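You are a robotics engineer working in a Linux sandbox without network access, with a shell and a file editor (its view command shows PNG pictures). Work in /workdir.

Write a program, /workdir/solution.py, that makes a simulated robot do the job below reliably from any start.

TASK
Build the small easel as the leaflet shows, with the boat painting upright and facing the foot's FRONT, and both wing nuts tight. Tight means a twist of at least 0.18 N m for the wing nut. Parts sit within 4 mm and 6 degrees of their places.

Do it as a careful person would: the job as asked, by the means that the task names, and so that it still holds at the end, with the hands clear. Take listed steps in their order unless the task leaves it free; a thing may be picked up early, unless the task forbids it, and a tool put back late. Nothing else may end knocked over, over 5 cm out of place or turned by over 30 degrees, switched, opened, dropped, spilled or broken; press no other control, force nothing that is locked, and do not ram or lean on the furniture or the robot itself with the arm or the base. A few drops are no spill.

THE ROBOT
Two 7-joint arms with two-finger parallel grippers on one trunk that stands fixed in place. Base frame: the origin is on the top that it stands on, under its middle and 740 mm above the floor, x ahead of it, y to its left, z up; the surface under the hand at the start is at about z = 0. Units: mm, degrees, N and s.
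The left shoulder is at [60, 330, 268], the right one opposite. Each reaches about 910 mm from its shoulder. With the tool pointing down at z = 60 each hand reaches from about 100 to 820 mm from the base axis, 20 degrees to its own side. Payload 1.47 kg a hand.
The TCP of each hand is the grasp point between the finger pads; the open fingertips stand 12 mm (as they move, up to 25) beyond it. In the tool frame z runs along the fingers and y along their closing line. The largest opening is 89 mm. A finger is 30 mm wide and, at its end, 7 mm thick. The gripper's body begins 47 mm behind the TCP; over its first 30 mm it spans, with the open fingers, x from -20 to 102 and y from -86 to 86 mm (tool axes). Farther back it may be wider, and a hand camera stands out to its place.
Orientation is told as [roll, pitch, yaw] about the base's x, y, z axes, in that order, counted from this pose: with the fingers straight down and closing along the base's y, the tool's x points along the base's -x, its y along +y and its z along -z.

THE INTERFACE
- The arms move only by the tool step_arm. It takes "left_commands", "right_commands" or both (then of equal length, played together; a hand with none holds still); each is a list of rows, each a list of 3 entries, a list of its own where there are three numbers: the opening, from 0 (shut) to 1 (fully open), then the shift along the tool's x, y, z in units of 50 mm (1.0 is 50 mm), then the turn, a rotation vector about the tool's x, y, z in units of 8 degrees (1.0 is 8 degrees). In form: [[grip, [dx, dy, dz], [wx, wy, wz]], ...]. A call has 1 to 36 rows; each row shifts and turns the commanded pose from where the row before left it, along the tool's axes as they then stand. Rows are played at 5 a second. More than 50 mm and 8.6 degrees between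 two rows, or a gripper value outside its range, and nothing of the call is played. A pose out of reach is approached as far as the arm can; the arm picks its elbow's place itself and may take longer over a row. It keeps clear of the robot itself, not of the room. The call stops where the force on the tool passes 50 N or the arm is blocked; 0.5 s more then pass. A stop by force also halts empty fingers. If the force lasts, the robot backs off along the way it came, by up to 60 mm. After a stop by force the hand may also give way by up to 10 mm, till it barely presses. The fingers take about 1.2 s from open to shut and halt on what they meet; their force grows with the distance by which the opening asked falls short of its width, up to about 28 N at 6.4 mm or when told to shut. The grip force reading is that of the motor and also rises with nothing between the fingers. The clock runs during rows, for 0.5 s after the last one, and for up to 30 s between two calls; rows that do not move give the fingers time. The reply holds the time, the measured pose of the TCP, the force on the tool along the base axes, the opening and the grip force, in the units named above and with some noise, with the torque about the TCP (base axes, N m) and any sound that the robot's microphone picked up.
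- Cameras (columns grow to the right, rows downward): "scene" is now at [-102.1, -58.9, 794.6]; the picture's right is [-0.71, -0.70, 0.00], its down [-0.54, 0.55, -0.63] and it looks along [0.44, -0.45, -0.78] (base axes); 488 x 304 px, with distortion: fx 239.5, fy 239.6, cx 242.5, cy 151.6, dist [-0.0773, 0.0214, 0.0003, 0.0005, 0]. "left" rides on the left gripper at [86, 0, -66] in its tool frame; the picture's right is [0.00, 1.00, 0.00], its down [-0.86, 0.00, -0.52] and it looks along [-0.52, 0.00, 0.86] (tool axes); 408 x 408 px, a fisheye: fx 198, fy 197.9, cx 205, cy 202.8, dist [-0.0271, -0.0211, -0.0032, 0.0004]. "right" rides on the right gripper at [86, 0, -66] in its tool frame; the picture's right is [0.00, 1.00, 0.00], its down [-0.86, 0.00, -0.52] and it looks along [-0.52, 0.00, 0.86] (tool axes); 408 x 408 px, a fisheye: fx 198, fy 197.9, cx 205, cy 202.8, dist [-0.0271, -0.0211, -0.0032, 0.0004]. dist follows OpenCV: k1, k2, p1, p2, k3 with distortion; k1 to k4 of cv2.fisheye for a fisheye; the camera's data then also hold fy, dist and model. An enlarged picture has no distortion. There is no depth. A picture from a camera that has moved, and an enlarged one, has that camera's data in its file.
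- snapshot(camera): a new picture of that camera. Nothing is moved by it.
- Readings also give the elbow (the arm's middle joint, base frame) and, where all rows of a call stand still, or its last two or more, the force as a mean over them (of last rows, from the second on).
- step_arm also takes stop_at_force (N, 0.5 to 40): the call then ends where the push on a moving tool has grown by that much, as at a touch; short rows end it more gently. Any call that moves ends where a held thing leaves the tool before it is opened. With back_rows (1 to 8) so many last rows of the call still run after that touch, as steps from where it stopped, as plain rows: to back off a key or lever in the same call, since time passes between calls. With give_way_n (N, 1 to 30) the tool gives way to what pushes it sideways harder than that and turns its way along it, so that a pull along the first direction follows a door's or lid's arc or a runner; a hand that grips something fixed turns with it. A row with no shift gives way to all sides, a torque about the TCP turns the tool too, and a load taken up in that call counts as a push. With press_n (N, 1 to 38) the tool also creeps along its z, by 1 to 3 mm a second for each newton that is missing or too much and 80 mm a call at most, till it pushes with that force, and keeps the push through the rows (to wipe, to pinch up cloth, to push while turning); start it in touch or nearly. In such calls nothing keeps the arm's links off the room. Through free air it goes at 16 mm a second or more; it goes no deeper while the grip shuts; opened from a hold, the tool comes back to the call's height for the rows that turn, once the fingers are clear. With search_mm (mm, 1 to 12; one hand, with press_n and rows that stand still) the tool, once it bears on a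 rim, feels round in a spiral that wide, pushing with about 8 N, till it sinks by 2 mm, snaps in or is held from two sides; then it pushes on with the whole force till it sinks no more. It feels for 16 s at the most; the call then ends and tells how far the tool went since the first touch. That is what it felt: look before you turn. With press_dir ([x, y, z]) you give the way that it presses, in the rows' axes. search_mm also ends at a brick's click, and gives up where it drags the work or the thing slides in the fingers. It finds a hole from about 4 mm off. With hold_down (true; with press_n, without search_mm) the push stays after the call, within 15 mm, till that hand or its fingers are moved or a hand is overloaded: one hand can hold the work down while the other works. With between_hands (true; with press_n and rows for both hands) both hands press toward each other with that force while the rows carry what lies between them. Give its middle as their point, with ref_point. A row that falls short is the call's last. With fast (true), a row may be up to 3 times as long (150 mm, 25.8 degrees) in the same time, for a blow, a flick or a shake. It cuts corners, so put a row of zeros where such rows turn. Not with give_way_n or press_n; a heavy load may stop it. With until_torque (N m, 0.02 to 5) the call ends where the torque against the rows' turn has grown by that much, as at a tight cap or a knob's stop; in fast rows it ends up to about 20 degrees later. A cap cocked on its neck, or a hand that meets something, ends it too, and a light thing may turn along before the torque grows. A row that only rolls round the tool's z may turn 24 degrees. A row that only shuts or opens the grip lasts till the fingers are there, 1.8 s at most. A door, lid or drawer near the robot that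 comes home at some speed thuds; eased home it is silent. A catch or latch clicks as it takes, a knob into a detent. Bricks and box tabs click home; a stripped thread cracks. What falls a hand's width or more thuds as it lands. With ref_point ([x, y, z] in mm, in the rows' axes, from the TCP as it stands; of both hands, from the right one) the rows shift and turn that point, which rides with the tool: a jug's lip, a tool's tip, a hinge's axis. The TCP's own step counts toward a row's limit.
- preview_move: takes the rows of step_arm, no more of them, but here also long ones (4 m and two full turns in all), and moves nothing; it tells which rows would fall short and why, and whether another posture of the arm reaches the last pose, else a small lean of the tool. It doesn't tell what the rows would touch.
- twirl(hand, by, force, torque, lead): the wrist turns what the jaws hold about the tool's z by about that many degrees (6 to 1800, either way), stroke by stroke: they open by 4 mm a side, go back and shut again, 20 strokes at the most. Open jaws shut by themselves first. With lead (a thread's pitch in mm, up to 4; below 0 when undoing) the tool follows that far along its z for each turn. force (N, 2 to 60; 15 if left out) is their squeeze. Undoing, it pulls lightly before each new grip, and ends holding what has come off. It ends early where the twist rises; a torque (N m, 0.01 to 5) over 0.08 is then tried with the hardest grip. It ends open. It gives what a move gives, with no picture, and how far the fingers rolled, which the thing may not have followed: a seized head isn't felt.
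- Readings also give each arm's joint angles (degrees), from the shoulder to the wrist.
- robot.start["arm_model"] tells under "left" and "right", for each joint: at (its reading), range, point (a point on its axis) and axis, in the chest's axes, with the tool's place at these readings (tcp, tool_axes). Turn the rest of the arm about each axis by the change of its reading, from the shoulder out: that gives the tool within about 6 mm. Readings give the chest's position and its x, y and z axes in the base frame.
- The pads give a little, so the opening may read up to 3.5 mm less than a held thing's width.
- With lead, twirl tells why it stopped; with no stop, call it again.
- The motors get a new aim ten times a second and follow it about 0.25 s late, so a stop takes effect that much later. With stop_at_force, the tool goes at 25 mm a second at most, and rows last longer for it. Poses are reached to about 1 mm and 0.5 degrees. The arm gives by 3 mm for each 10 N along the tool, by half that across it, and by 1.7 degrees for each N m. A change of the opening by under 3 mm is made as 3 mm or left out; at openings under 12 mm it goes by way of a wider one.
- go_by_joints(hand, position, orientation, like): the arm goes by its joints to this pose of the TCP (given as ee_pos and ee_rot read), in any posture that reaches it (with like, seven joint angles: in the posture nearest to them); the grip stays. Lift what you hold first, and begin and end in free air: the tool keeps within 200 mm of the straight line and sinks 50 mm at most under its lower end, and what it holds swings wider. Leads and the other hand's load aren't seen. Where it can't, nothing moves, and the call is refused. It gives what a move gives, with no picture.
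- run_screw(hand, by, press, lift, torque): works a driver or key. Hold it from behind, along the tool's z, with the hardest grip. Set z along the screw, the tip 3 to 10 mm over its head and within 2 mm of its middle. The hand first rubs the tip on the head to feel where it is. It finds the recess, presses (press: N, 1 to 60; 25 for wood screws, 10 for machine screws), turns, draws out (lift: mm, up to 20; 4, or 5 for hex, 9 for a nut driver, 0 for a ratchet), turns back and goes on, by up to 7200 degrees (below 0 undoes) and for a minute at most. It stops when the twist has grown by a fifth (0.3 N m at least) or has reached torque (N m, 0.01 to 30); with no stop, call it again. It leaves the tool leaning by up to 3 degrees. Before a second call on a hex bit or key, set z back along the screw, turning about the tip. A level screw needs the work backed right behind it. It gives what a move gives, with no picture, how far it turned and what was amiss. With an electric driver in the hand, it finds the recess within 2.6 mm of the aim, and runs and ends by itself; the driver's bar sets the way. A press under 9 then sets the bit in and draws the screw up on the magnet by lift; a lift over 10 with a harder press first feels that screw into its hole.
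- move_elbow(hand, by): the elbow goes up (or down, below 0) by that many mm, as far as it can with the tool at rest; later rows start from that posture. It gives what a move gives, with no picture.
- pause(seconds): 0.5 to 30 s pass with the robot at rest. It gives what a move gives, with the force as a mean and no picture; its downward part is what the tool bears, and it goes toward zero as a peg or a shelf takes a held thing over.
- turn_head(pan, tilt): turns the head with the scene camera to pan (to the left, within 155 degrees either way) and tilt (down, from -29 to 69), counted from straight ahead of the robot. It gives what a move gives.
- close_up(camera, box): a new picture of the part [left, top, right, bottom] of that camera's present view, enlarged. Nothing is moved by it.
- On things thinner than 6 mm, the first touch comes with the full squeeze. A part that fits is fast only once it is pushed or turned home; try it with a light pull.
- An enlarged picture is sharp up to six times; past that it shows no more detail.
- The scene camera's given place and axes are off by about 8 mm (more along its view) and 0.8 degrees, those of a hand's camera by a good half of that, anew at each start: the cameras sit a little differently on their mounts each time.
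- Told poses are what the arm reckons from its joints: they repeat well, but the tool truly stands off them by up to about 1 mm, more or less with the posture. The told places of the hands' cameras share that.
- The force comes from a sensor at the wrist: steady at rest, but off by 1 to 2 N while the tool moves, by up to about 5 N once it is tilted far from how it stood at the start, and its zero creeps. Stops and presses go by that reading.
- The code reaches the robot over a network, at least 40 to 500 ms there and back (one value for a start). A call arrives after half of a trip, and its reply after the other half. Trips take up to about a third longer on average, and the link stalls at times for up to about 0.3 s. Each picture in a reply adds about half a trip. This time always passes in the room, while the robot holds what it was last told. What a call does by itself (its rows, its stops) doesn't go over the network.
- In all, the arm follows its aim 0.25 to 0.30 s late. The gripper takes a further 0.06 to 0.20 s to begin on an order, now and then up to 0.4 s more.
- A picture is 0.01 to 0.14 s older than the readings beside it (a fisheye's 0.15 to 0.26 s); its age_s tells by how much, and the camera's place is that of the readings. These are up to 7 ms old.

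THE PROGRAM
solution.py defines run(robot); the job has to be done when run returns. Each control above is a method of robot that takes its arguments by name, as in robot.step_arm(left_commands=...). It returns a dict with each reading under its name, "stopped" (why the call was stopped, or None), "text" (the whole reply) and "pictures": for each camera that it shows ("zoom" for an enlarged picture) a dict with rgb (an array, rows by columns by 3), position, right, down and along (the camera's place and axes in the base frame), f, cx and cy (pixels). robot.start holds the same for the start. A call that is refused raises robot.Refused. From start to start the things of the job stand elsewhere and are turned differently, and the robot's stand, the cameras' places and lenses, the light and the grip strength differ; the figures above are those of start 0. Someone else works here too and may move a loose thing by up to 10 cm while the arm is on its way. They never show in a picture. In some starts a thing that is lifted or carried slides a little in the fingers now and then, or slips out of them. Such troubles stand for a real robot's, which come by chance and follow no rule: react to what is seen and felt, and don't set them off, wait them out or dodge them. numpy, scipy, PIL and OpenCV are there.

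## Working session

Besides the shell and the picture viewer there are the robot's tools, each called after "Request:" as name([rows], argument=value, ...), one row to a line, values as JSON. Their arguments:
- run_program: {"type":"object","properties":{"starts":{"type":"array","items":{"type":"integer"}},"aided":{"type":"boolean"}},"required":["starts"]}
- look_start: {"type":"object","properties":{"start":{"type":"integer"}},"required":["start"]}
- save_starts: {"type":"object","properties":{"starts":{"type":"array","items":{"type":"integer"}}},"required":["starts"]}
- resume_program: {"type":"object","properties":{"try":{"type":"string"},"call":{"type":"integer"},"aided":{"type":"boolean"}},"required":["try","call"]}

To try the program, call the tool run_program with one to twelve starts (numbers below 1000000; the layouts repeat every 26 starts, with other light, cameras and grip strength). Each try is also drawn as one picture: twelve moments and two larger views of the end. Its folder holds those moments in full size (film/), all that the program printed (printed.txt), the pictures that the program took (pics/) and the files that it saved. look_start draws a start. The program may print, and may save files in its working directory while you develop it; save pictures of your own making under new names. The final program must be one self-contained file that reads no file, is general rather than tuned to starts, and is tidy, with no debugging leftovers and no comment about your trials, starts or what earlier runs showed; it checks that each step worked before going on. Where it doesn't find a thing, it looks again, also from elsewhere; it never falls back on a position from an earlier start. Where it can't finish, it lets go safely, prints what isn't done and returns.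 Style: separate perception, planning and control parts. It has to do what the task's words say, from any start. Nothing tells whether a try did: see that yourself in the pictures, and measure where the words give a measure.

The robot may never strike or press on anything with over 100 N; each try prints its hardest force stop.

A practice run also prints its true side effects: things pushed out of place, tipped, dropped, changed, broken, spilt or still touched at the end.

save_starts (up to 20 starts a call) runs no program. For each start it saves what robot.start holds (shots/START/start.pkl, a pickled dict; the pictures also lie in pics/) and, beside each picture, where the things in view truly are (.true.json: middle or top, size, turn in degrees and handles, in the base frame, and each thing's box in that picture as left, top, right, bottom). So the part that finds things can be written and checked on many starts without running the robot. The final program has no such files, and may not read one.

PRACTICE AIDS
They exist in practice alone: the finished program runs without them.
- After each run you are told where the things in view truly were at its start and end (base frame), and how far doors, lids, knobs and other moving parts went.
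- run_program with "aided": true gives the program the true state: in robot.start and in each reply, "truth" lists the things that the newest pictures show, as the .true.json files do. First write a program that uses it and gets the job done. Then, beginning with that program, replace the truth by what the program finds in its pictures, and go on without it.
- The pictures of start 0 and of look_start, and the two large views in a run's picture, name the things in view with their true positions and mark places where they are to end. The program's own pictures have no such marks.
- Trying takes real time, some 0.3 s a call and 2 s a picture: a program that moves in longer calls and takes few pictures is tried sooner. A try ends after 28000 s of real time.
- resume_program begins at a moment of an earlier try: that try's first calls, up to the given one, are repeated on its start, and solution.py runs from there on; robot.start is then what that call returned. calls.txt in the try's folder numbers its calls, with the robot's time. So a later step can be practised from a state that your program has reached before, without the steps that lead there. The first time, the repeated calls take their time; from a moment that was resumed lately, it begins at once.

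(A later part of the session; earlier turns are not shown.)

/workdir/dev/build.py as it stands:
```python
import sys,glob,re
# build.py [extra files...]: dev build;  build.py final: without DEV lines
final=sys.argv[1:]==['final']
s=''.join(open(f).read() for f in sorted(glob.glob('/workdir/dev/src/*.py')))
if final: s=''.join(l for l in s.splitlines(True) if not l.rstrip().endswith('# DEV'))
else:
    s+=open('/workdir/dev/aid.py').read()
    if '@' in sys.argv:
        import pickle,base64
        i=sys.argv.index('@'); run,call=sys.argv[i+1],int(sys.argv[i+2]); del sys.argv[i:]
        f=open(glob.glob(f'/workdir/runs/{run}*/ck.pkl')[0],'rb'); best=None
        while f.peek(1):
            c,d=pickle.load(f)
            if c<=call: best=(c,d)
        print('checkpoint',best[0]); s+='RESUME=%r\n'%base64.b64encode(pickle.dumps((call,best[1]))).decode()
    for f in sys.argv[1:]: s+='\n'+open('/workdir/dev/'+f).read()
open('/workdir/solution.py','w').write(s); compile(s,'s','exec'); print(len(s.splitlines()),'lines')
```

```bash
cd /workdir/dev; cat src/g_planning.py | tail -n +331; cat src/h_control.py
```

```text
            tool = thing.pose @ grasp.tool
            pick = self._once(self.picking, tool, obstacles, grasp.width)
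            if pick:
                yield grasp, pick[0], pick[1], pick[2] + self.wariness(tool)

    def placings(self, kind, grasp, targets, obstacles):
        """The targets at which a thing can be let go from this grasp, each with what `placing` tells."""
        for target in targets:
            tool = letting_go(kind, grasp, target)
            place = self._once(self.placing, tool, obstacles, grasp.width, kind, target)
            if place:
                yield target, place[0], place[1] + self.wariness(tool)

    def transfer(self, thing, targets, grasps):
        """The best way to bring the thing to one of the target poses, or None."""
        obstacles, headroom = self.obstacles([thing]), self.headroom(thing)
        best = None
        for grasp, opening, hover, taking in self.picks(thing, grasps, obstacles) if headroom > 0 else ():
            if best and grasp.cost >= best.cost - 0.3:
                break
            if not best or grasp.cost + taking < best.cost:
                for target, entry, leaving in self.placings(thing.kind, grasp, targets, obstacles):
                    cost = grasp.cost + taking + leaving + np.abs(hover - entry).max() / 300
                    if not best or cost < best.cost:
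                        best = Transfer(thing, target, grasp, opening, hover, entry, cost)
        return best and replace(best, cost=best.cost + self.AWKWARD * (headroom < LIFT))

    def targets(self, kind):
        turns = [turn(Z, angle) for angle in range(0, 360, 20)] if kind is NUT else kind.twins
        return [self.scene.foot.pose @ place @ T for place in self.scene.free_places(kind) for T in turns]

    def fitting(self, thing):
        """The best way to build the thing in from where it lies, or None."""
        return self.transfer(thing, self.targets(thing.kind), thing.kind.grasps)

    def passable(self, transfer):
        """Whether there is a way for the arm between the transfer's ends, with the thing in hand."""
        thing, grasp = transfer.thing, transfer.grasp
        bulk = hand_boxes(grasp.width) + thing.kind.shape.boxes.at(inverse(grasp.tool))
        return self.way(transfer.hover, transfer.entry, bulk, self.obstacles([thing])) is not None

    def next_fitting(self, kind):
        """The best way to build in any loose part of this kind, or None."""
        for _ in range(6):
            transfers = filter(None, map(self.fitting, self.scene.loose(kind)))
            best = min(transfers, key=lambda transfer: transfer.cost, default=None)
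            if best is None or self.passable(best):
                return best
            self.shunned.append((best.target @ best.grasp.tool, 3))
        return None

    def rehearse(self):
        """Go through the remaining steps in thought; returns an outlook for each part, in their order."""
        outlooks = {}
        scene = self.scene.copy()
        for kind in itertools.takewhile(lambda kind: scene.loose(kind), scene.steps_left()):
            planner = self.among(scene)
            transfer = planner.next_fitting(kind)
            nearest = min(scene.loose(kind), key=lambda thing: np.linalg.norm(thing.middle - self.chain.shoulder))
            double = transfer.thing if transfer else nearest
            outlooks[self.scene[scene.index(double)]] = Outlook(planner, double, transfer.cost if transfer else np.inf)
            place = nearest_place(scene, kind, transfer.target if transfer else double.pose)
            built = Thing(kind, scene.foot.pose @ place, 0.5, place)
            scene = Scene(built if thing is double else replace(thing) for thing in scene)
        return outlooks

    def free_spots(self, thing, reserved, rest):
        """Poses in which the thing would lie clear of the others and of the finished easel, the handiest first."""
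        kind, shoulder = thing.kind, self.chain.shoulder
        grid = np.array(list(itertools.product(np.arange(100, 800, 25.0), np.arange(-900, 400, 25.0))))
        reach = np.linalg.norm(grid - shoulder[:2], axis=1)
        lying = np.array([kind.resting(0, 0, yaw, rest) for yaw in range(0, 360 // kind.likeness(rest), 20)])
        spots = np.array([shift(*place) @ lying for place in grid[(reach > 240) & (reach < 700)]]).reshape(-1, 4, 4)
        bounds = np.c_[kind.shape.corners.min(0), kind.shape.corners.max(0)]
        corners = box_corners(bounds) @ spots[:, :3, :3].transpose(0, 2, 1) + spots[:, None, :3, 3]
        spots = spots[self.beyond(corners).max(1) < 0]
        easel = sum((part.shape.boxes.at(self.scene.foot.pose @ part.places, 15) for part in (LEDGE, UPRIGHT)),
                    self.trunk)
        room = Boxes.of([bounds]).at(spots).gaps(self.obstacles([thing])[1:] + easel + reserved, 50)
        middles = spots[:, :3, :3] @ kind.shape.middle + spots[:, :3, 3]
        effort = (np.linalg.norm(middles - thing.middle, axis=1) / 4 - 3 * room
                  + np.abs(np.linalg.norm(middles - shoulder, axis=1) - 540) / 3)
        order = np.argsort(effort)
        spots = spots[order[room[order] > 12]]
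        return [*spots[:12], *spots[12::max(len(spots) // 60, 1)]]

    def carrying(self, thing, outlook, cost, reserved=Boxes.of([])):
        """A way to carry the thing to where building it in costs less than `cost`, or None.

        A cup or a wing nut that lies upside down can only be turned a part of the way at first.
        """
        kind, later = thing.kind, outlook.planner
        picks = self.picks(thing, kind.grasps + kind.carries, self.obstacles([thing]))
        grasps = [pick[0] for pick in itertools.islice(picks, 30)]
        targets, obstacles = later.targets(kind), later.obstacles([outlook.double])
        if not any(grasp.cost + effort < cost for grasp in kind.grasps
                   for _, _, effort in later.placings(kind, grasp, targets, obstacles)):
            return None
        rest = kind.next_rest(thing.pose) if kind in (NUT, CUP) else 0
        best, least = None, np.inf
        for spot in self.free_spots(thing, reserved, rest) if grasps else ():
            onward = 0 if rest else outlook.cost_from(spot)
            if onward >= min(cost, least):
                continue
            transfer = self.transfer(thing, [spot @ twin for twin in kind.twins], grasps)
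            if transfer and onward + transfer.cost / 2 < least and self.passable(transfer):
                best, least = transfer, onward + transfer.cost / 2 - 0.7
                if least < 2.3:
                    break
        return best

    def laying_down(self, thing, grasp):
        """The posture over a free spot for the thing in hand, and its pose there; or None."""
        spots = [spot @ twin for spot in self.free_spots(thing, Boxes.of([]), 0) for twin in thing.kind.twins]
        ways = itertools.islice(self.placings(thing.kind, grasp, spots, self.obstacles([thing])), 10)
        return next(((entry, target) for target, entry, _ in sorted(ways, key=lambda way: way[2])), None)

    def beside_left_hand(self):
        """A planner that keeps clear of the left hand in all its rolls."""
        planner = self.among(self.scene)
        planner.fog, planner.shunned = hand_boxes(70).at(CLUTCHES), self.shunned
        return planner

    def handing_over(self, thing):
        """How to bring a long part that lies the wrong way up to where the left hand can take its end; or None."""
        poses = [clutch @ inverse(end.tool) for clutch in CLUTCHES for end in thing.kind.ends]
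        targets = [T for T in poses if T[2, :3] @ thing.pose[2, :3] > 0.7]
        return self.beside_left_hand().transfer(thing, targets, thing.kind.rolled) if targets else None

    def taking_back(self, thing, tool):
        """The grasp on a part in the left hand that is nearest to this pose of the tool, or None."""
        planner = self.beside_left_hand()
        picks = planner.picks(thing, thing.kind.grasps + thing.kind.carries, planner.obstacles([thing]))
        grasps = [pick[0] for pick in picks]
        return min(grasps, key=lambda grasp: grasp.cost + apart(tool, thing.pose @ grasp.tool)[1] / 12, default=None)

    def pulls(self, thing, lengths, bends):
        """The ways to pull the thing over the table toward the robot, straight or in a bow of so many degrees a mm."""
        group = self.scene.with_riders(thing)
        obstacles = self.obstacles(group)
        parts = self.things([other for other in self.scene if other in group or other.kind not in LEAFLET_STEPS])[1:]
        inward = unit((self.chain.shoulder - thing.middle) * [1, 1, 0])
        picks = self.picks(thing, thing.kind.pulls, self.obstacles([thing]))
        for grasp, opening, hover, effort in itertools.islice(picks, 8):
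            tool = thing.pose @ grasp.tool
            bulk = sum((other.kind.shape.boxes.at(inverse(tool) @ other.pose) for other in group), hand_boxes(opening))
            room = min(self.tool_room(tool, bulk, obstacles[1:])[0] - 0.5, 8)
            ahead = inward if grasp.closes else unit(-tool[:3, 2] * [1, 1, 0])
            slants, share = ((0, 35, -35, 65, -65), 1) if grasp.closes else ((0, 14, -14), 0.45)
            for slant, curl in itertools.product(slants, share * np.array(bends)):
                for length in lengths:
                    step = apply(turn(Z, slant + curl * length / 2), ahead) * length
                    moved = pose(thing.middle + step) @ turn(Z, curl * length) @ pose(-thing.middle)
                    way = line(tool, moved @ tool, 15)
                    if unit(step) @ inward < 0.3 or self.tool_room(way, bulk, obstacles[1:]).min() < room:
                        break
                    crowding = thing.kind.shape.boxes.at(moved @ thing.pose).gaps(parts).min() < self.FINGER_ROOM
                    if not crowding and self.can_follow(way, hover, obstacles) is not None:
                        cost = grasp.cost + effort + length / 60 + 0.7 * bool(slant) + 0.7 * bool(curl)
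                        yield Transfer(thing, moved @ thing.pose, grasp, opening, hover, None, cost)

    def pulling(self, thing, outlook):
        """The best pull after which a far part can be built in, or at least be lifted; or None."""
        obstacles = self.obstacles([thing])
        best, least = None, outlook.cost - 3
        for pull in sorted(self.pulls(thing, range(30, 220, 30), (0, 0.4, -0.4)), key=lambda pull: pull.cost):
            if pull.cost / 2 > least - 0.5:
                break
            picks = self.picks(replace(thing, pose=pull.target), thing.kind.grasps + thing.kind.carries, obstacles)
            lifting = min((grasp.cost + effort for grasp, _, _, effort in itertools.islice(picks, 4)), default=np.inf)
            cost = min(outlook.cost_from(pull.target), self.AWKWARD + lifting) + pull.cost / 2
            if cost < least:
                best, least = pull, cost
        return best

    def pulling_easel(self, outlook):
        """A short pull on the easel's foot that brings a part's place within reach, or None."""
        pulls = list(self.pulls(self.scene.foot, [42], (0, 0.3, -0.3, 0.58, -0.58)))
        costs = [outlook.cost_from(pull.target, outlook.planner.scene.foot) + pull.cost / 4 for pull in pulls]
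        return pulls[np.argmin(costs)] if min(costs, default=np.inf) < outlook.cost else None

    def room_needed(self, thing, outlooks):
        """The room that has to be free for the fingers round a part or, if it lies far off, for pulling it nearer."""
        alone = Scene(other for other in self.scene if other is thing or other not in outlooks)
        pull = self.among(alone).pulling(thing, outlooks[thing])
        if pull is None:
            return thing.kind.shape.boxes.at(thing.pose, self.FINGER_ROOM)
        moving = hand_boxes(pull.opening).at(pull.grasp.tool) + thing.kind.shape.boxes
        way = moving.at(line(thing.pose, pull.target, 20), 10)
        return way + thing.kind.shape.boxes.at(pull.target, self.FINGER_ROOM)

    def detour(self, thing, outlooks):
        """The next move that helps a part which could hardly be built in from where it lies, or None."""
        outlook = outlooks[thing]
        transfer = (self.handing_over(thing) or self.carrying(thing, outlook, outlook.cost - 3)
                    or self.pulling(thing, outlook))
        bearable = outlook.cost < np.inf and not thing.kind.pulls
        if transfer or bearable or outlook.planner.pulling(outlook.double, outlook):
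            return transfer
        room = self.room_needed(thing, outlooks)
        in_the_way = [other for other in outlooks
                      if other is not thing and other.kind.shape.boxes.at(other.pose).gaps(room).min() < 0]
        clearings = (self.carrying(other, outlooks[other], 2 * self.AWKWARD, room) for other in in_the_way)
        return next(filter(None, clearings), None)

    def preparation(self):
        """The next move that has to come before the next step, for its sake or a later one's; or None."""
        outlooks = self.rehearse()
        hindered = (thing for thing, outlook in outlooks.items() if outlook.cost > self.AWKWARD)
        transfer = next(filter(None, (self.detour(thing, outlooks) for thing in hindered)), None)
        first = next(iter(outlooks.values()), None)
        return transfer or (self.pulling_easel(first) if first and first.cost == np.inf else None)

    def regripping(self, nut):
        """How to take hold again of a nut on its stud, with the wrist free to turn it on; or None."""
        picks = self.picks(nut, NUT.grasps, self.obstacles([nut, *self.scene.built(UPRIGHT)]))
        transfers = [Transfer(nut, nut.pose, grasp, opening, hover, None, abs(self.chain.roll(hover) + 10))
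                     for grasp, opening, hover, _ in picks]
        return min(transfers, key=lambda transfer: transfer.cost, default=None)

    def stations(self, target, distance, slants, bulk, bearings=range(0, 360, 30)):
        """Postures from which the hand's camera has the target in plain sight, the easiest first.

        A slant is the angle between the line of sight and the vertical; above 0 the tool leans further than the camera.
        """
        obstacles = self.obstacles()
        eyes = np.array([pose(target) @ turn(Z, way) @ pose(axes=TOOL_DOWN) @ turn(Y, 31 - slant)
                         @ pose(axes=CAMERA[:3, :3]) @ shift(z=-distance) for slant in slants for way in bearings])
        tools = eyes @ inverse(CAMERA)
        near = target + unit(eyes[:, :3, 3] - target) * 75
        good = self.tool_room(tools, bulk, obstacles) > self.ROOM
        good &= capsules(eyes[:, :3, 3], near, 4).gaps(self.things()) > 0
        if not good.any():
            return np.zeros((0, 7))
        q, reached = self.chain.postures(tools[good])
        q = q[reached]
        if len(q):
            q = q[self.allowed(q) & (self.arm_room(q, obstacles) > 5)]
        return q[np.argsort(self.strain(q), kind='stable')]


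# ======================================================================================
# Control, part 1: one arm, its jaws and its camera
# ======================================================================================

class Setback(Exception):
    """A move or a step did not go as it should."""


class Arm:
    ROWS_A_CALL = 36

    def __init__(self, robot, hand):
        self.robot, self.hand = robot, hand
        self.readings = robot.start
        self.chain = Chain(robot.start, hand)
        self.lens = View(robot.start['pictures'][hand])
        self.gains = white_balance(self.lens.rgb)
        self.mount = np.eye(4)
        self.grip = 1.0
        self.at_rest = True
        self.aim = self.tool

    def _read(self, name):
        return np.array(self.readings[f'{self.hand}_{name}'], float)

    @property
    def tool(self):
        turned = Rotation.from_euler('xyz', self._read('ee_rot'), degrees=True).as_matrix()
        return pose(self._read('ee_pos'), turned @ TOOL_DOWN)

    @property
    def posture(self):
        return self._read('joint angles')

    @property
    def roll(self):
        return self.chain.roll(self.posture)

    @property
    def opening(self):
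        return float(self._read('gripper_width'))

    @property
    def force(self):
        return self._read('contact_force')

    @property
    def torque(self):
        return self._read('ft_torque')

    def _move(self, control, **arguments):
        """Returns why the move was stopped, or None."""
        self.readings = control(**arguments)
        self.at_rest = False
        return self.readings['stopped']

    def rest(self):
        if not self.at_rest:
            self.readings = self.robot.pause(seconds=0.5)
            self.at_rest = True

    def row(self, motion=np.eye(4)):
        return [self.grip, (motion[:3, 3] / 50).tolist(), (rotation_vector(motion) / 8).tolist()]

    def play(self, rows, **options):
        for first in range(0, len(rows), self.ROWS_A_CALL):
            commands = {f'{self.hand}_commands': rows[first:first + self.ROWS_A_CALL]}
            stopped = self._move(self.robot.step_arm, **commands, **options)
            if stopped:
                return stopped
        return None

    def follow(self, poses, **options):
        """Lead the tool through the poses, from the pose last aimed at, which is finer than the arm's steps."""
        poses = [self.aim] + list(poses)
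        stopped = self.play([self.row(inverse(a) @ b) for a, b in zip(poses, poses[1:])], **options)
        self.aim = poses[-1]
        if stopped:
            way = np.vstack([line(a, b, 0.2) for a, b in zip(poses, poses[1:])])
            misses = np.linalg.norm((way - self.tool)[:, :3] * [30, 30, 30, 1], axis=(1, 2))
            self.aim = way[misses.argmin()] if misses.min() < 1.5 else self.tool
        return stopped

    def glide(self, goal, step=20.0, **options):
        """Move the tool in a straight line, `step` mm a row at most."""
        distance, angle = apart(self.aim, goal)
        count = int(max(distance / step, angle / 6)) + 1
        return self.follow([between(self.aim, goal, (k + 1) / count) for k in range(count)], **options)

    def hold_at(self, goal):
        """Bring the tool to rest at a nearby pose in free air, as closely as the arm can."""
        for _ in range(3):
            if self.glide(goal, step=10):
                raise Setback('the hand met something')
            self.rest()
            distance, angle = apart(self.tool, goal)
            if distance < 1.0 and angle < 0.6:
                return
            print('resync', round(distance, 2), round(angle, 2))  # DEV
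            self.aim = self.tool
        if distance > 2.5 or angle > 1.5:
            raise Setback('the arm falls short of its aim')

    def swing(self, posture):
        """Go by the joints, in pieces short enough for the way to be the planned one."""
        start = self.posture
        pieces = int(np.max(np.abs(posture - start) / [35, 30, 35, 35, 60, 50, 100])) + 1
        for first, last in itertools.pairwise(np.linspace(start, posture, pieces + 1)):
            tools = self.chain.forward(np.linspace(first, last, int(np.abs(last - first).max() / 2.5) + 2))[0]
            angles = Rotation.from_matrix(tools[-1, :3, :3] @ TOOL_DOWN).as_euler('xyz', degrees=True)
            before, self.aim = self.aim, tools[-1]
            try:
                stopped = self._move(self.robot.go_by_joints, hand=self.hand, position=tools[-1, :3, 3].tolist(),
                                     orientation=angles.tolist(), like=last.tolist())
            except self.robot.Refused:
                print('REFUSED', first.round(), last.round())  # DEV
                self.aim = before
                stopped = self.follow(tools[1:])
            if stopped:
                self.aim = self.tool
                raise Setback(f'the arm was stopped on its way: {stopped}')

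    def jaws(self, opening):
        self.grip = float(np.clip(opening / WIDEST, 0, 1))
        self.play([self.row()])

    def _view(self, picture):
        balanced = np.uint8(np.clip(picture['rgb'] * self.gains + 0.5, 0, 255))
        return View(dict(picture, rgb=balanced), self.mount, [(hand_shape(round(self.opening)), self.tool)])

    def snapshot(self):
        self.rest()
        return self._view(self.robot.snapshot(camera=self.hand)['pictures'][self.hand])

    def close_up(self, points, margin=8):
        """An enlarged picture of the part of the view where the points lie."""
        self.rest()
        pixels = self.lens.pixels(apply(inverse(self.tool @ CAMERA @ self.mount), points))
        pixels = np.clip(pixels, 30, self.lens.size - 30)
        half = np.clip(np.ptp(pixels, axis=0).max() / 2 + margin, 30, 140)
        middle = np.clip((pixels.min(0) + pixels.max(0)) / 2, half + 8, self.lens.size - half - 8)
        frame = np.r_[middle - half, middle + half].round().astype(int).tolist()
        return self._view(self.robot.close_up(camera=self.hand, box=frame)['pictures']['zoom'])
```

```bash
cd /workdir/dev; python build.py; cp -r src /tmp/src_074; df -h /workdir /tmp | head
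```

```text
2932 lines
Filesystem      Size  Used Avail Use% Mounted on
/dev/vda        252G   15G   68G  18% /
/dev/vda        252G   15G   68G  18% /
```

Request:
run_program(starts=[203,204,205,206,207,208,209,210,211,212,213,214])

```text
start 203: the program ran to its end; ended at 1371 s after 879 calls; force stops 0; side effects: none; picture: runs/074_start203/film.png
truly, at the start (base frame, mm): easel foot middle [630.0, -195.0, 22.0], turned -46.0 degrees; notched back rail middle [182.0, -92.0, 13.0], turned -24.0 degrees; easel upright middle [708.0, -336.0, 7.0], turned 144.0 degrees; dipper cup middle [203.0, 13.0, 16.0], turned -52.0 degrees; easel upright middle [725.0, -411.0, 7.0], turned 135.0 degrees; dipper cup middle [332.0, 123.0, 16.0], turned 112.0 degrees; easel ledge middle [818.0, -476.0, 11.0], turned 66.0 degrees; small boat painting middle [368.0, -212.0, 68.0], turned 150.0 degrees; canvas clamp middle [498.0, -81.0, 11.0], turned -138.0 degrees; head rail middle [391.0, -33.0, 6.0], turned -127.0 degrees; wing nut middle [421.0, 101.0, 11.0], turned -149.0 degrees; wing nut middle [316.0, 26.0, 11.0], turned -104.0 degrees; leaflet middle [509.0, -557.0, 133.0], turned 138.0 degrees; canvas holder middle [368.0, -212.0, 15.0], turned 150.0 degrees
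truly, at the end (base frame, mm): easel foot middle [631.0, -193.0, 22.0], turned -47.0 degrees; notched back rail middle [671.0, -155.0, 17.0], turned -47.0 degrees; easel upright middle [580.0, -146.0, 125.0], turned -49.0 degrees; dipper cup middle [693.0, -290.0, 58.0], turned -142.0 degrees; easel upright middle [676.0, -247.0, 125.0], turned -48.0 degrees; dipper cup middle [539.0, -123.0, 58.0], turned 126.0 degrees; easel ledge middle [618.0, -205.0, 55.0], turned -47.0 degrees; small boat painting middle [615.0, -207.0, 116.0], turned -47.0 degrees; canvas clamp middle [622.0, -202.0, 179.0], turned -47.0 degrees; head rail middle [628.0, -197.0, 227.0], turned 134.0 degrees; wing nut middle [581.0, -146.0, 243.0], turned -92.0 degrees; wing nut middle [676.0, -247.0, 243.0], turned -118.0 degrees; canvas holder middle [368.0, -212.0, 15.0], turned 150.0 degrees; leaflet middle [509.0, -557.0, 133.0], turned 138.0 degrees
[165] Setback: the canvas clamp is not between the fingers.
[879] The easel is built, and both wing nuts are tight.

start 204: the program ran to its end; ended at 1350 s after 885 calls; force stops 0; side effects: none; picture: runs/074_start204/film.png
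truly, at the start (base frame, mm): easel foot middle [615.0, -349.0, 22.0], turned 55.0 degrees; notched back rail middle [640.0, -43.0, 13.0], turned 136.0 degrees; easel upright middle [755.0, -400.0, 7.0], turned 134.0 degrees; dipper cup middle [302.0, -148.0, 16.0], turned 14.0 degrees; easel upright middle [806.0, -447.0, 7.0], turned 128.0 degrees; dipper cup middle [387.0, 64.0, 16.0], turned 94.0 degrees; easel ledge middle [820.0, -600.0, 11.0], turned 24.0 degrees; small boat painting middle [426.0, -244.0, 68.0], turned 133.0 degrees; canvas clamp middle [571.0, -158.0, 11.0], turned -131.0 degrees; head rail middle [313.0, -262.0, 6.0], turned -45.0 degrees; wing nut middle [495.0, 49.0, 11.0], turned -178.0 degrees; wing nut middle [448.0, -75.0, 11.0], turned -144.0 degrees; leaflet middle [422.0, -574.0, 133.0], turned 132.0 degrees; canvas holder middle [426.0, -244.0, 15.0], turned 133.0 degrees
truly, at the end (base frame, mm): easel foot middle [616.0, -350.0, 22.0], turned 54.0 degrees; notched back rail middle [571.0, -318.0, 17.0], turned 54.0 degrees; easel upright middle [580.0, -409.0, 125.0], turned -127.0 degrees; dipper cup middle [567.0, -454.0, 58.0], turned -52.0 degrees; easel upright middle [661.0, -296.0, 125.0], turned -128.0 degrees; dipper cup middle [700.0, -269.0, 58.0], turned 106.0 degrees; easel ledge middle [631.0, -360.0, 55.0], turned 54.0 degrees; small boat painting middle [634.0, -362.0, 116.0], turned 54.0 degrees; canvas clamp middle [627.0, -358.0, 179.0], turned 54.0 degrees; head rail middle [620.0, -352.0, 227.0], turned -126.0 degrees; wing nut middle [661.0, -296.0, 243.0], turned -118.0 degrees; wing nut middle [580.0, -409.0, 243.0], turned -138.0 degrees; leaflet middle [422.0, -574.0, 133.0], turned 132.0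 degrees; canvas holder middle [426.0, -244.0, 15.0], turned 133.0 degrees
[495] Setback: the arm was stopped on its way: stopped (right hand): the held thing left the tool; the commanded pose is now the measured one.
[885] The easel is built, and both wing nuts are tight.

start 205: the program ran to its end; ended at 1251 s after 752 calls; force stops 0; side effects: none; picture: runs/074_start205/film.png
truly, at the start (base frame, mm): easel foot middle [562.0, -285.0, 22.0], turned 126.0 degrees; notched back rail middle [388.0, -52.0, 13.0], turned 76.0 degrees; easel upright middle [630.0, -439.0, 7.0], turned 135.0 degrees; dipper cup middle [346.0, 123.0, 16.0], turned -121.0 degrees; easel upright middle [747.0, -421.0, 7.0], turned 133.0 degrees; dipper cup middle [185.0, -124.0, 16.0], turned -133.0 degrees; easel ledge middle [813.0, -501.0, 11.0], turned -122.0 degrees; small boat painting middle [323.0, -241.0, 68.0], turned 122.0 degrees; canvas clamp middle [603.0, -100.0, 11.0], turned 138.0 degrees; head rail middle [170.0, 49.0, 6.0], turned 9.0 degrees; wing nut middle [403.0, 89.0, 11.0], turned 178.0 degrees; wing nut middle [307.0, 12.0, 11.0], turned -81.0 degrees; leaflet middle [362.0, -532.0, 133.0], turned 129.0 degrees; canvas holder middle [323.0, -241.0, 15.0], turned 122.0 degrees
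truly, at the end (base frame, mm): easel foot middle [565.0, -283.0, 22.0], turned 125.0 degrees; notched back rail middle [520.0, -315.0, 17.0], turned 125.0 degrees; easel upright middle [529.0, -224.0, 125.0], turned 125.0 degrees; dipper cup middle [516.0, -178.0, 58.0], turned 162.0 degrees; easel upright middle [610.0, -337.0, 125.0], turned -56.0 degrees; dipper cup middle [647.0, -364.0, 58.0], turned 95.0 degrees; easel ledge middle [580.0, -273.0, 55.0], turned 125.0 degrees; small boat painting middle [582.0, -272.0, 116.0], turned 126.0 degrees; canvas clamp middle [576.0, -275.0, 179.0], turned 126.0 degrees; head rail middle [569.0, -280.0, 227.0], turned -54.0 degrees; wing nut middle [529.0, -224.0, 243.0], turned 75.0 degrees; wing nut middle [609.0, -337.0, 243.0], turned -123.0 degrees; leaflet middle [362.0, -532.0, 133.0], turned 129.0 degrees
[752] The easel is built, and both wing nuts are tight.

start 206: the program ran to its end; ended at 1553 s after 803 calls; force stops 0; side effects: none; picture: runs/074_start206/film.png
truly, at the start (base frame, mm): easel foot middle [588.0, -291.0, 22.0], turned 133.0 degrees; notched back rail middle [445.0, 63.0, 13.0], turned -44.0 degrees; easel upright middle [659.0, -440.0, 7.0], turned 142.0 degrees; dipper cup middle [284.0, 44.0, 16.0], turned 63.0 degrees; easel upright middle [695.0, -503.0, 7.0], turned 136.0 degrees; dipper cup middle [155.0, -72.0, 16.0], turned 100.0 degrees; easel ledge middle [795.0, -529.0, 11.0], turned 52.0 degrees; small boat painting middle [366.0, -304.0, 68.0], turned 161.0 degrees; canvas clamp middle [495.0, -161.0, 11.0], turned 46.0 degrees; head rail middle [375.0, -115.0, 6.0], turned -151.0 degrees; wing nut middle [384.0, 42.0, 11.0], turned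 -146.0 degrees; wing nut middle [291.0, -77.0, 11.0], turned -91.0 degrees; leaflet middle [373.0, -602.0, 133.0], turned 123.0 degrees; canvas holder middle [366.0, -304.0, 15.0], turned 161.0 degrees
truly, at the end (base frame, mm): easel foot middle [586.0, -292.0, 22.0], turned 132.0 degrees; notched back rail middle [545.0, -328.0, 17.0], turned -48.0 degrees; easel upright middle [543.0, -236.0, 125.0], turned 130.0 degrees; dipper cup middle [676.0, -363.0, 58.0], turned -6.0 degrees; easel upright middle [636.0, -340.0, 125.0], turned -49.0 degrees; dipper cup middle [527.0, -192.0, 58.0], turned 114.0 degrees; easel ledge middle [600.0, -280.0, 55.0], turned 131.0 degrees; small boat painting middle [603.0, -278.0, 116.0], turned 131.0 degrees; canvas clamp middle [597.0, -283.0, 179.0], turned 131.0 degrees; head rail middle [590.0, -289.0, 227.0], turned 132.0 degrees; wing nut middle [636.0, -340.0, 243.0], turned -121.0 degrees; wing nut middle [544.0, -237.0, 243.0], turned -121.0 degrees; leaflet middle [373.0, -602.0, 133.0], turned 123.0 degrees
[803] The easel is built, and both wing nuts are tight.

start 207: the program ran to its end; ended at 1434 s after 853 calls; force stops 0; side effects: none; picture: runs/074_start207/film.png
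truly, at the start (base frame, mm): easel foot middle [511.0, -196.0, 22.0], turned 130.0 degrees; notched back rail middle [348.0, 20.0, 13.0], turned -141.0 degrees; easel upright middle [556.0, -348.0, 7.0], turned 134.0 degrees; dipper cup middle [148.0, 90.0, 16.0], turned -78.0 degrees; easel upright middle [664.0, -362.0, 7.0], turned 143.0 degrees; dipper cup middle [101.0, -121.0, 16.0], turned -40.0 degrees; easel ledge middle [755.0, -455.0, 11.0], turned -155.0 degrees; small boat painting middle [257.0, -143.0, 68.0], turned 147.0 degrees; canvas clamp middle [421.0, -89.0, 11.0], turned -135.0 degrees; head rail middle [401.0, -17.0, 6.0], turned -136.0 degrees; wing nut middle [306.0, 116.0, 11.0], turned -161.0 degrees; wing nut middle [253.0, 38.0, 11.0], turned -140.0 degrees; leaflet middle [382.0, -549.0, 133.0], turned 143.0 degrees; canvas holder middle [257.0, -143.0, 15.0], turned 147.0 degrees
truly, at the end (base frame, mm): easel foot middle [510.0, -198.0, 22.0], turned 129.0 degrees; notched back rail middle [467.0, -233.0, 17.0], turned 129.0 degrees; easel upright middle [558.0, -249.0, 125.0], turned -53.0 degrees; dipper cup middle [454.0, -96.0, 58.0], turned -46.0 degrees; easel upright middle [469.0, -141.0, 125.0], turned 128.0 degrees; dipper cup middle [598.0, -273.0, 58.0], turned -152.0 degrees; easel ledge middle [523.0, -186.0, 55.0], turned 129.0 degrees; small boat painting middle [526.0, -184.0, 116.0], turned 129.0 degrees; canvas clamp middle [520.0, -189.0, 179.0], turned 129.0 degrees; head rail middle [514.0, -194.0, 227.0], turned 130.0 degrees; wing nut middle [558.0, -249.0, 243.0], turned -121.0 degrees; wing nut middle [469.0, -141.0, 243.0], turned -100.0 degrees; leaflet middle [382.0, -549.0, 133.0], turned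 143.0 degrees
[297] Setback: the upright is not where it was.
[853] The easel is built, and both wing nuts are tight.

start 208: the program ran to its end; ended at 1395 s after 905 calls; force stops 0; side effects: none; picture: runs/074_start208/film.png
truly, at the start (base frame, mm): easel foot middle [441.0, -492.0, 22.0], turned 25.0 degrees; notched back rail middle [219.0, -142.0, 13.0], turned -179.0 degrees; easel upright middle [452.0, -644.0, 7.0], turned 94.0 degrees; dipper cup middle [225.0, -65.0, 16.0], turned 47.0 degrees; easel upright middle [368.0, -701.0, 7.0], turned 92.0 degrees; dipper cup middle [219.0, -243.0, 16.0], turned 154.0 degrees; easel ledge middle [424.0, -778.0, 11.0], turned -3.0 degrees; small boat painting middle [331.0, -249.0, 68.0], turned 95.0 degrees; canvas clamp middle [512.0, -327.0, 11.0], turned -177.0 degrees; head rail middle [493.0, -247.0, 6.0], turned 176.0 degrees; wing nut middle [590.0, -140.0, 9.0], turned 97.0 degrees; wing nut middle [497.0, -73.0, 11.0], turned 175.0 degrees; canvas holder middle [331.0, -249.0, 15.0], turned 95.0 degrees; leaflet middle [78.0, -636.0, 133.0], turned 84.0 degrees
truly, at the end (base frame, mm): easel foot middle [443.0, -494.0, 22.0], turned 24.0 degrees; notched back rail middle [420.0, -444.0, 17.0], turned 24.0 degrees; easel upright middle [508.0, -469.0, 125.0], turned -157.0 degrees; dipper cup middle [554.0, -465.0, 58.0], turned 72.0 degrees; easel upright middle [381.0, -527.0, 125.0], turned 23.0 degrees; dipper cup middle [348.0, -560.0, 58.0], turned 18.0 degrees; easel ledge middle [450.0, -510.0, 55.0], turned 25.0 degrees; small boat painting middle [452.0, -512.0, 116.0], turned 25.0 degrees; canvas clamp middle [448.0, -506.0, 179.0], turned 24.0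 degrees; head rail middle [445.0, -499.0, 227.0], turned -155.0 degrees; wing nut middle [508.0, -469.0, 243.0], turned 35.0 degrees; wing nut middle [381.0, -527.0, 243.0], turned -160.0 degrees; leaflet middle [78.0, -636.0, 133.0], turned 84.0 degrees
[161] Setback: the back rail is not between the fingers.
[498] Setback: the arm was stopped on its way: stopped (right hand): the held thing left the tool; the commanded pose is now the measured one.
[905] The easel is built, and both wing nuts are tight.

start 209: the program ran to its end; ended at 1142 s after 762 calls; force stops 0; side effects: none; picture: runs/074_start209/film.png
truly, at the start (base frame, mm): easel foot middle [516.0, -183.0, 22.0], turned -104.0 degrees; notched back rail middle [436.0, 148.0, 13.0], turned -39.0 degrees; easel upright middle [612.0, -310.0, 7.0], turned 134.0 degrees; dipper cup middle [122.0, -108.0, 16.0], turned -108.0 degrees; easel upright middle [671.0, -333.0, 7.0], turned 138.0 degrees; dipper cup middle [146.0, 152.0, 16.0], turned 93.0 degrees; easel ledge middle [749.0, -395.0, 11.0], turned -150.0 degrees; small boat painting middle [264.0, -117.0, 68.0], turned 99.0 degrees; canvas clamp middle [446.0, -22.0, 11.0], turned -137.0 degrees; head rail middle [340.0, 43.0, 6.0], turned -122.0 degrees; wing nut middle [263.0, 156.0, 11.0], turned -145.0 degrees; wing nut middle [259.0, 84.0, 9.0], turned -137.0 degrees; leaflet middle [395.0, -489.0, 133.0], turned 136.0 degrees; canvas holder middle [264.0, -117.0, 15.0], turned 99.0 degrees
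truly, at the end (base frame, mm): easel foot middle [514.0, -182.0, 22.0], turned -104.0 degrees; notched back rail middle [568.0, -195.0, 17.0], turned -104.0 degrees; easel upright middle [492.0, -248.0, 125.0], turned 74.0 degrees; dipper cup middle [466.0, -288.0, 58.0], turned 127.0 degrees; easel upright middle [526.0, -113.0, 125.0], turned -106.0 degrees; dipper cup middle [522.0, -67.0, 58.0], turned 130.0 degrees; easel ledge middle [496.0, -178.0, 55.0], turned -104.0 degrees; small boat painting middle [492.0, -178.0, 116.0], turned -104.0 degrees; canvas clamp middle [501.0, -179.0, 179.0], turned -104.0 degrees; head rail middle [510.0, -180.0, 227.0], turned -105.0 degrees; wing nut middle [492.0, -248.0, 243.0], turned -111.0 degrees; wing nut middle [526.0, -113.0, 243.0], turned -92.0 degrees; canvas holder middle [264.0, -117.0, 15.0], turned 99.0 degrees
[762] The easel is built, and both wing nuts are tight.

start 210: the program ran to its end; ended at 1337 s after 932 calls; force stops 0; side effects: none; picture: runs/074_start210/film.png
truly, at the start (base frame, mm): easel foot middle [462.0, -218.0, 22.0], turned 146.0 degrees; notched back rail middle [445.0, 101.0, 13.0], turned 134.0 degrees; easel upright middle [643.0, -253.0, 7.0], turned 130.0 degrees; dipper cup middle [236.0, 176.0, 16.0], turned 131.0 degrees; easel upright middle [669.0, -309.0, 7.0], turned 133.0 degrees; dipper cup middle [128.0, -48.0, 16.0], turned -88.0 degrees; easel ledge middle [679.0, -408.0, 11.0], turned -138.0 degrees; small boat painting middle [233.0, -158.0, 68.0], turned 159.0 degrees; canvas clamp middle [364.0, -23.0, 11.0], turned -161.0 degrees; head rail middle [162.0, 51.0, 6.0], turned 145.0 degrees; wing nut middle [308.0, 71.0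, 11.0], turned 171.0 degrees; wing nut middle [279.0, 121.0, 11.0], turned -142.0 degrees; leaflet middle [387.0, -536.0, 133.0], turned 142.0 degrees; canvas holder middle [233.0, -158.0, 15.0], turned 159.0 degrees
truly, at the end (base frame, mm): easel foot middle [467.0, -218.0, 22.0], turned 145.0 degrees; notched back rail middle [435.0, -263.0, 17.0], turned 145.0 degrees; easel upright middle [527.0, -253.0, 125.0], turned -36.0 degrees; dipper cup middle [385.0, -137.0, 58.0], turned 58.0 degrees; easel upright middle [412.0, -174.0, 125.0], turned 145.0 degrees; dipper cup middle [572.0, -265.0, 58.0], turned -146.0 degrees; easel ledge middle [477.0, -203.0, 55.0], turned 146.0 degrees; small boat painting middle [480.0, -201.0, 116.0], turned 146.0 degrees; canvas clamp middle [474.0, -206.0, 179.0], turned 145.0 degrees; head rail middle [469.0, -213.0, 227.0], turned 146.0 degrees; wing nut middle [527.0, -253.0, 243.0], turned -124.0 degrees; wing nut middle [412.0, -174.0, 243.0], turned -104.0 degrees
[417] Setback: the head rail is not between the fingers.
[529] Setback: the arm was stopped on its way: stopped (right hand): the held thing left the tool; the commanded pose is now the measured one.
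[932] The easel is built, and both wing nuts are tight.

start 211: the program ran to its end; ended at 1260 s after 819 calls; force stops 0; side effects: none; picture: runs/074_start211/film.png
truly, at the start (base frame, mm): easel foot middle [566.0, -396.0, 22.0], turned 153.0 degrees; notched back rail middle [414.0, -114.0, 13.0], turned -143.0 degrees; easel upright middle [704.0, -473.0, 7.0], turned 132.0 degrees; dipper cup middle [243.0, -57.0, 16.0], turned -161.0 degrees; easel upright middle [741.0, -522.0, 7.0], turned 137.0 degrees; dipper cup middle [356.0, 79.0, 16.0], turned 128.0 degrees; easel ledge middle [797.0, -653.0, 11.0], turned 78.0 degrees; small boat painting middle [360.0, -324.0, 68.0], turned 97.0 degrees; canvas clamp middle [520.0, -208.0, 11.0], turned -140.0 degrees; head rail middle [492.0, -122.0, 6.0], turned -141.0 degrees; wing nut middle [329.0, -38.0, 11.0], turned -125.0 degrees; wing nut middle [444.0, 5.0, 11.0], turned -123.0 degrees; leaflet middle [450.0, -654.0, 133.0], turned 135.0 degrees; canvas holder middle [360.0, -324.0, 15.0], turned 97.0 degrees
truly, at the end (base frame, mm): easel foot middle [566.0, -399.0, 22.0], turned 152.0 degrees; notched back rail middle [540.0, -447.0, 17.0], turned 152.0 degrees; easel upright middle [630.0, -427.0, 125.0], turned 150.0 degrees; dipper cup middle [676.0, -434.0, 58.0], turned 73.0 degrees; easel upright middle [507.0, -362.0, 125.0], turned 151.0 degrees; dipper cup middle [476.0, -327.0, 58.0], turned 59.0 degrees; easel ledge middle [575.0, -383.0, 55.0], turned 152.0 degrees; small boat painting middle [577.0, -381.0, 116.0], turned 152.0 degrees; canvas clamp middle [573.0, -387.0, 179.0], turned 151.0 degrees; head rail middle [569.0, -394.0, 227.0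], turned 152.0 degrees; wing nut middle [630.0, -427.0, 243.0], turned -139.0 degrees; wing nut middle [508.0, -362.0, 243.0], turned -117.0 degrees; leaflet middle [450.0, -654.0, 133.0], turned 135.0 degrees
[392] Setback: the head rail has moved between the fingers.
[819] The easel is built, and both wing nuts are tight.

start 212: the program ran to its end; ended at 1367 s after 833 calls; force stops 0; side effects: none; picture: runs/074_start212/film.png
truly, at the start (base frame, mm): easel foot middle [622.0, -226.0, 22.0], turned 150.0 degrees; notched back rail middle [167.0, -131.0, 13.0], turned 43.0 degrees; easel upright middle [700.0, -360.0, 7.0], turned 134.0 degrees; dipper cup middle [256.0, 34.0, 16.0], turned -97.0 degrees; easel upright middle [739.0, -390.0, 7.0], turned 135.0 degrees; dipper cup middle [427.0, -250.0, 16.0], turned -89.0 degrees; easel ledge middle [830.0, -479.0, 11.0], turned -169.0 degrees; small boat painting middle [317.0, -178.0, 68.0], turned 138.0 degrees; canvas clamp middle [505.0, -99.0, 11.0], turned -143.0 degrees; head rail middle [442.0, -8.0, 6.0], turned -162.0 degrees; wing nut middle [377.0, 98.0, 9.0], turned -58.0 degrees; wing nut middle [318.0, 24.0, 11.0], turned -136.0 degrees; leaflet middle [386.0, -552.0, 133.0], turned 142.0 degrees; canvas holder middle [317.0, -178.0, 15.0], turned 138.0 degrees
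truly, at the end (base frame, mm): easel foot middle [625.0, -223.0, 22.0], turned 150.0 degrees; notched back rail middle [597.0, -271.0, 17.0], turned -30.0 degrees; easel upright middle [567.0, -184.0, 125.0], turned -32.0 degrees; dipper cup middle [734.0, -264.0, 58.0], turned 170.0 degrees; easel upright middle [688.0, -254.0, 125.0], turned -32.0 degrees; dipper cup middle [538.0, -148.0, 58.0], turned -59.0 degrees; easel ledge middle [634.0, -208.0, 55.0], turned 150.0 degrees; small boat painting middle [636.0, -206.0, 116.0], turned 149.0 degrees; canvas clamp middle [632.0, -212.0, 179.0], turned 150.0 degrees; head rail middle [628.0, -219.0, 227.0], turned 150.0 degrees; wing nut middle [567.0, -185.0, 243.0], turned -100.0 degrees; wing nut middle [688.0, -255.0, 243.0], turned -123.0 degrees; leaflet middle [386.0, -552.0, 133.0], turned 142.0 degrees
[833] The easel is built, and both wing nuts are tight.

start 213: the program ran to its end; ended at 1281 s after 826 calls; force stops 0; side effects: none; picture: runs/074_start213/film.png
truly, at the start (base frame, mm): easel foot middle [629.0, -244.0, 22.0], turned -167.0 degrees; notched back rail middle [465.0, -4.0, 13.0], turned -131.0 degrees; easel upright middle [674.0, -458.0, 7.0], turned 136.0 degrees; dipper cup middle [290.0, -34.0, 16.0], turned 116.0 degrees; easel upright middle [788.0, -421.0, 7.0], turned 134.0 degrees; dipper cup middle [341.0, 98.0, 16.0], turned -28.0 degrees; easel ledge middle [830.0, -541.0, 11.0], turned 24.0 degrees; small boat painting middle [375.0, -197.0, 68.0], turned 120.0 degrees; canvas clamp middle [527.0, -125.0, 11.0], turned -135.0 degrees; head rail middle [493.0, -80.0, 6.0], turned -138.0 degrees; wing nut middle [437.0, 66.0, 11.0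], turned -172.0 degrees; wing nut middle [348.0, -77.0, 11.0], turned -105.0 degrees; leaflet middle [442.0, -596.0, 133.0], turned 139.0 degrees; canvas holder middle [375.0, -197.0, 15.0], turned 120.0 degrees
truly, at the end (base frame, mm): easel foot middle [592.0, -252.0, 22.0], turned -144.0 degrees; notched back rail middle [624.0, -297.0, 17.0], turned -144.0 degrees; easel upright middle [646.0, -207.0, 125.0], turned -146.0 degrees; dipper cup middle [489.0, -301.0, 58.0], turned 71.0 degrees; easel upright middle [533.0, -289.0, 125.0], turned -146.0 degrees; dipper cup middle [672.0, -169.0, 58.0], turned -31.0 degrees; easel ledge middle [582.0, -238.0, 55.0], turned -144.0 degrees; small boat painting middle [580.0, -235.0, 116.0], turned -144.0 degrees; canvas clamp middle [585.0, -241.0, 179.0], turned -144.0 degrees; head rail middle [590.0, -248.0, 227.0], turned -144.0 degrees; wing nut middle [646.0, -208.0, 243.0], turned -97.0 degrees; wing nut middle [533.0, -289.0, 243.0], turned -95.0 degrees; canvas holder middle [375.0, -197.0, 15.0], turned 120.0 degrees
[826] The easel is built, and both wing nuts are tight.

start 214: the program ran to its end; ended at 2112 s after 1194 calls; force stops 0; side effects: none; picture: runs/074_start214/film.png
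truly, at the start (base frame, mm): easel foot middle [566.0, -290.0, 22.0], turned 128.0 degrees; notched back rail middle [521.0, -124.0, 13.0], turned -128.0 degrees; easel upright middle [685.0, -357.0, 7.0], turned 135.0 degrees; dipper cup middle [129.0, -125.0, 16.0], turned 137.0 degrees; easel upright middle [753.0, -435.0, 7.0], turned 121.0 degrees; dipper cup middle [205.0, -42.0, 16.0], turned -99.0 degrees; easel ledge middle [832.0, -495.0, 11.0], turned 41.0 degrees; small boat painting middle [318.0, -175.0, 68.0], turned 147.0 degrees; canvas clamp middle [486.0, -75.0, 11.0], turned -136.0 degrees; head rail middle [446.0, -5.0, 6.0], turned -152.0 degrees; wing nut middle [386.0, 94.0, 9.0], turned 62.0 degrees; wing nut middle [296.0, 26.0, 9.0], turned 45.0 degrees; leaflet middle [468.0, -502.0, 133.0], turned 133.0 degrees; canvas holder middle [318.0, -175.0, 15.0], turned 147.0 degrees
truly, at the end (base frame, mm): easel foot middle [564.0, -291.0, 22.0], turned 127.0 degrees; notched back rail middle [520.0, -325.0, 17.0], turned 127.0 degrees; easel upright middle [526.0, -233.0, 125.0], turned -54.0 degrees; dipper cup middle [648.0, -368.0, 58.0], turned -6.0 degrees; easel upright middle [610.0, -344.0, 125.0], turned -55.0 degrees; dipper cup middle [512.0, -188.0, 58.0], turned -88.0 degrees; easel ledge middle [578.0, -280.0, 55.0], turned 127.0 degrees; small boat painting middle [582.0, -278.0, 116.0], turned 127.0 degrees; canvas clamp middle [575.0, -283.0, 183.0], turned 127.0 degrees; head rail middle [568.0, -288.0, 227.0], turned 128.0 degrees; wing nut middle [610.0, -344.0, 243.0], turned 57.0 degrees; wing nut middle [526.0, -233.0, 243.0], turned -101.0 degrees; leaflet middle [468.0, -502.0, 133.0], turned 133.0 degrees
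[242] Setback: the arm was stopped on its way: stopped (right hand): the held thing left the tool; the commanded pose is now the measured one.
[610] Setback: the wing nut is not between the fingers.
[705] Setback: the wing nut is not between the fingers.
[796] Setback: the wing nut is not between the fingers.
[1194] The easel is built, and both wing nuts are tight.
```

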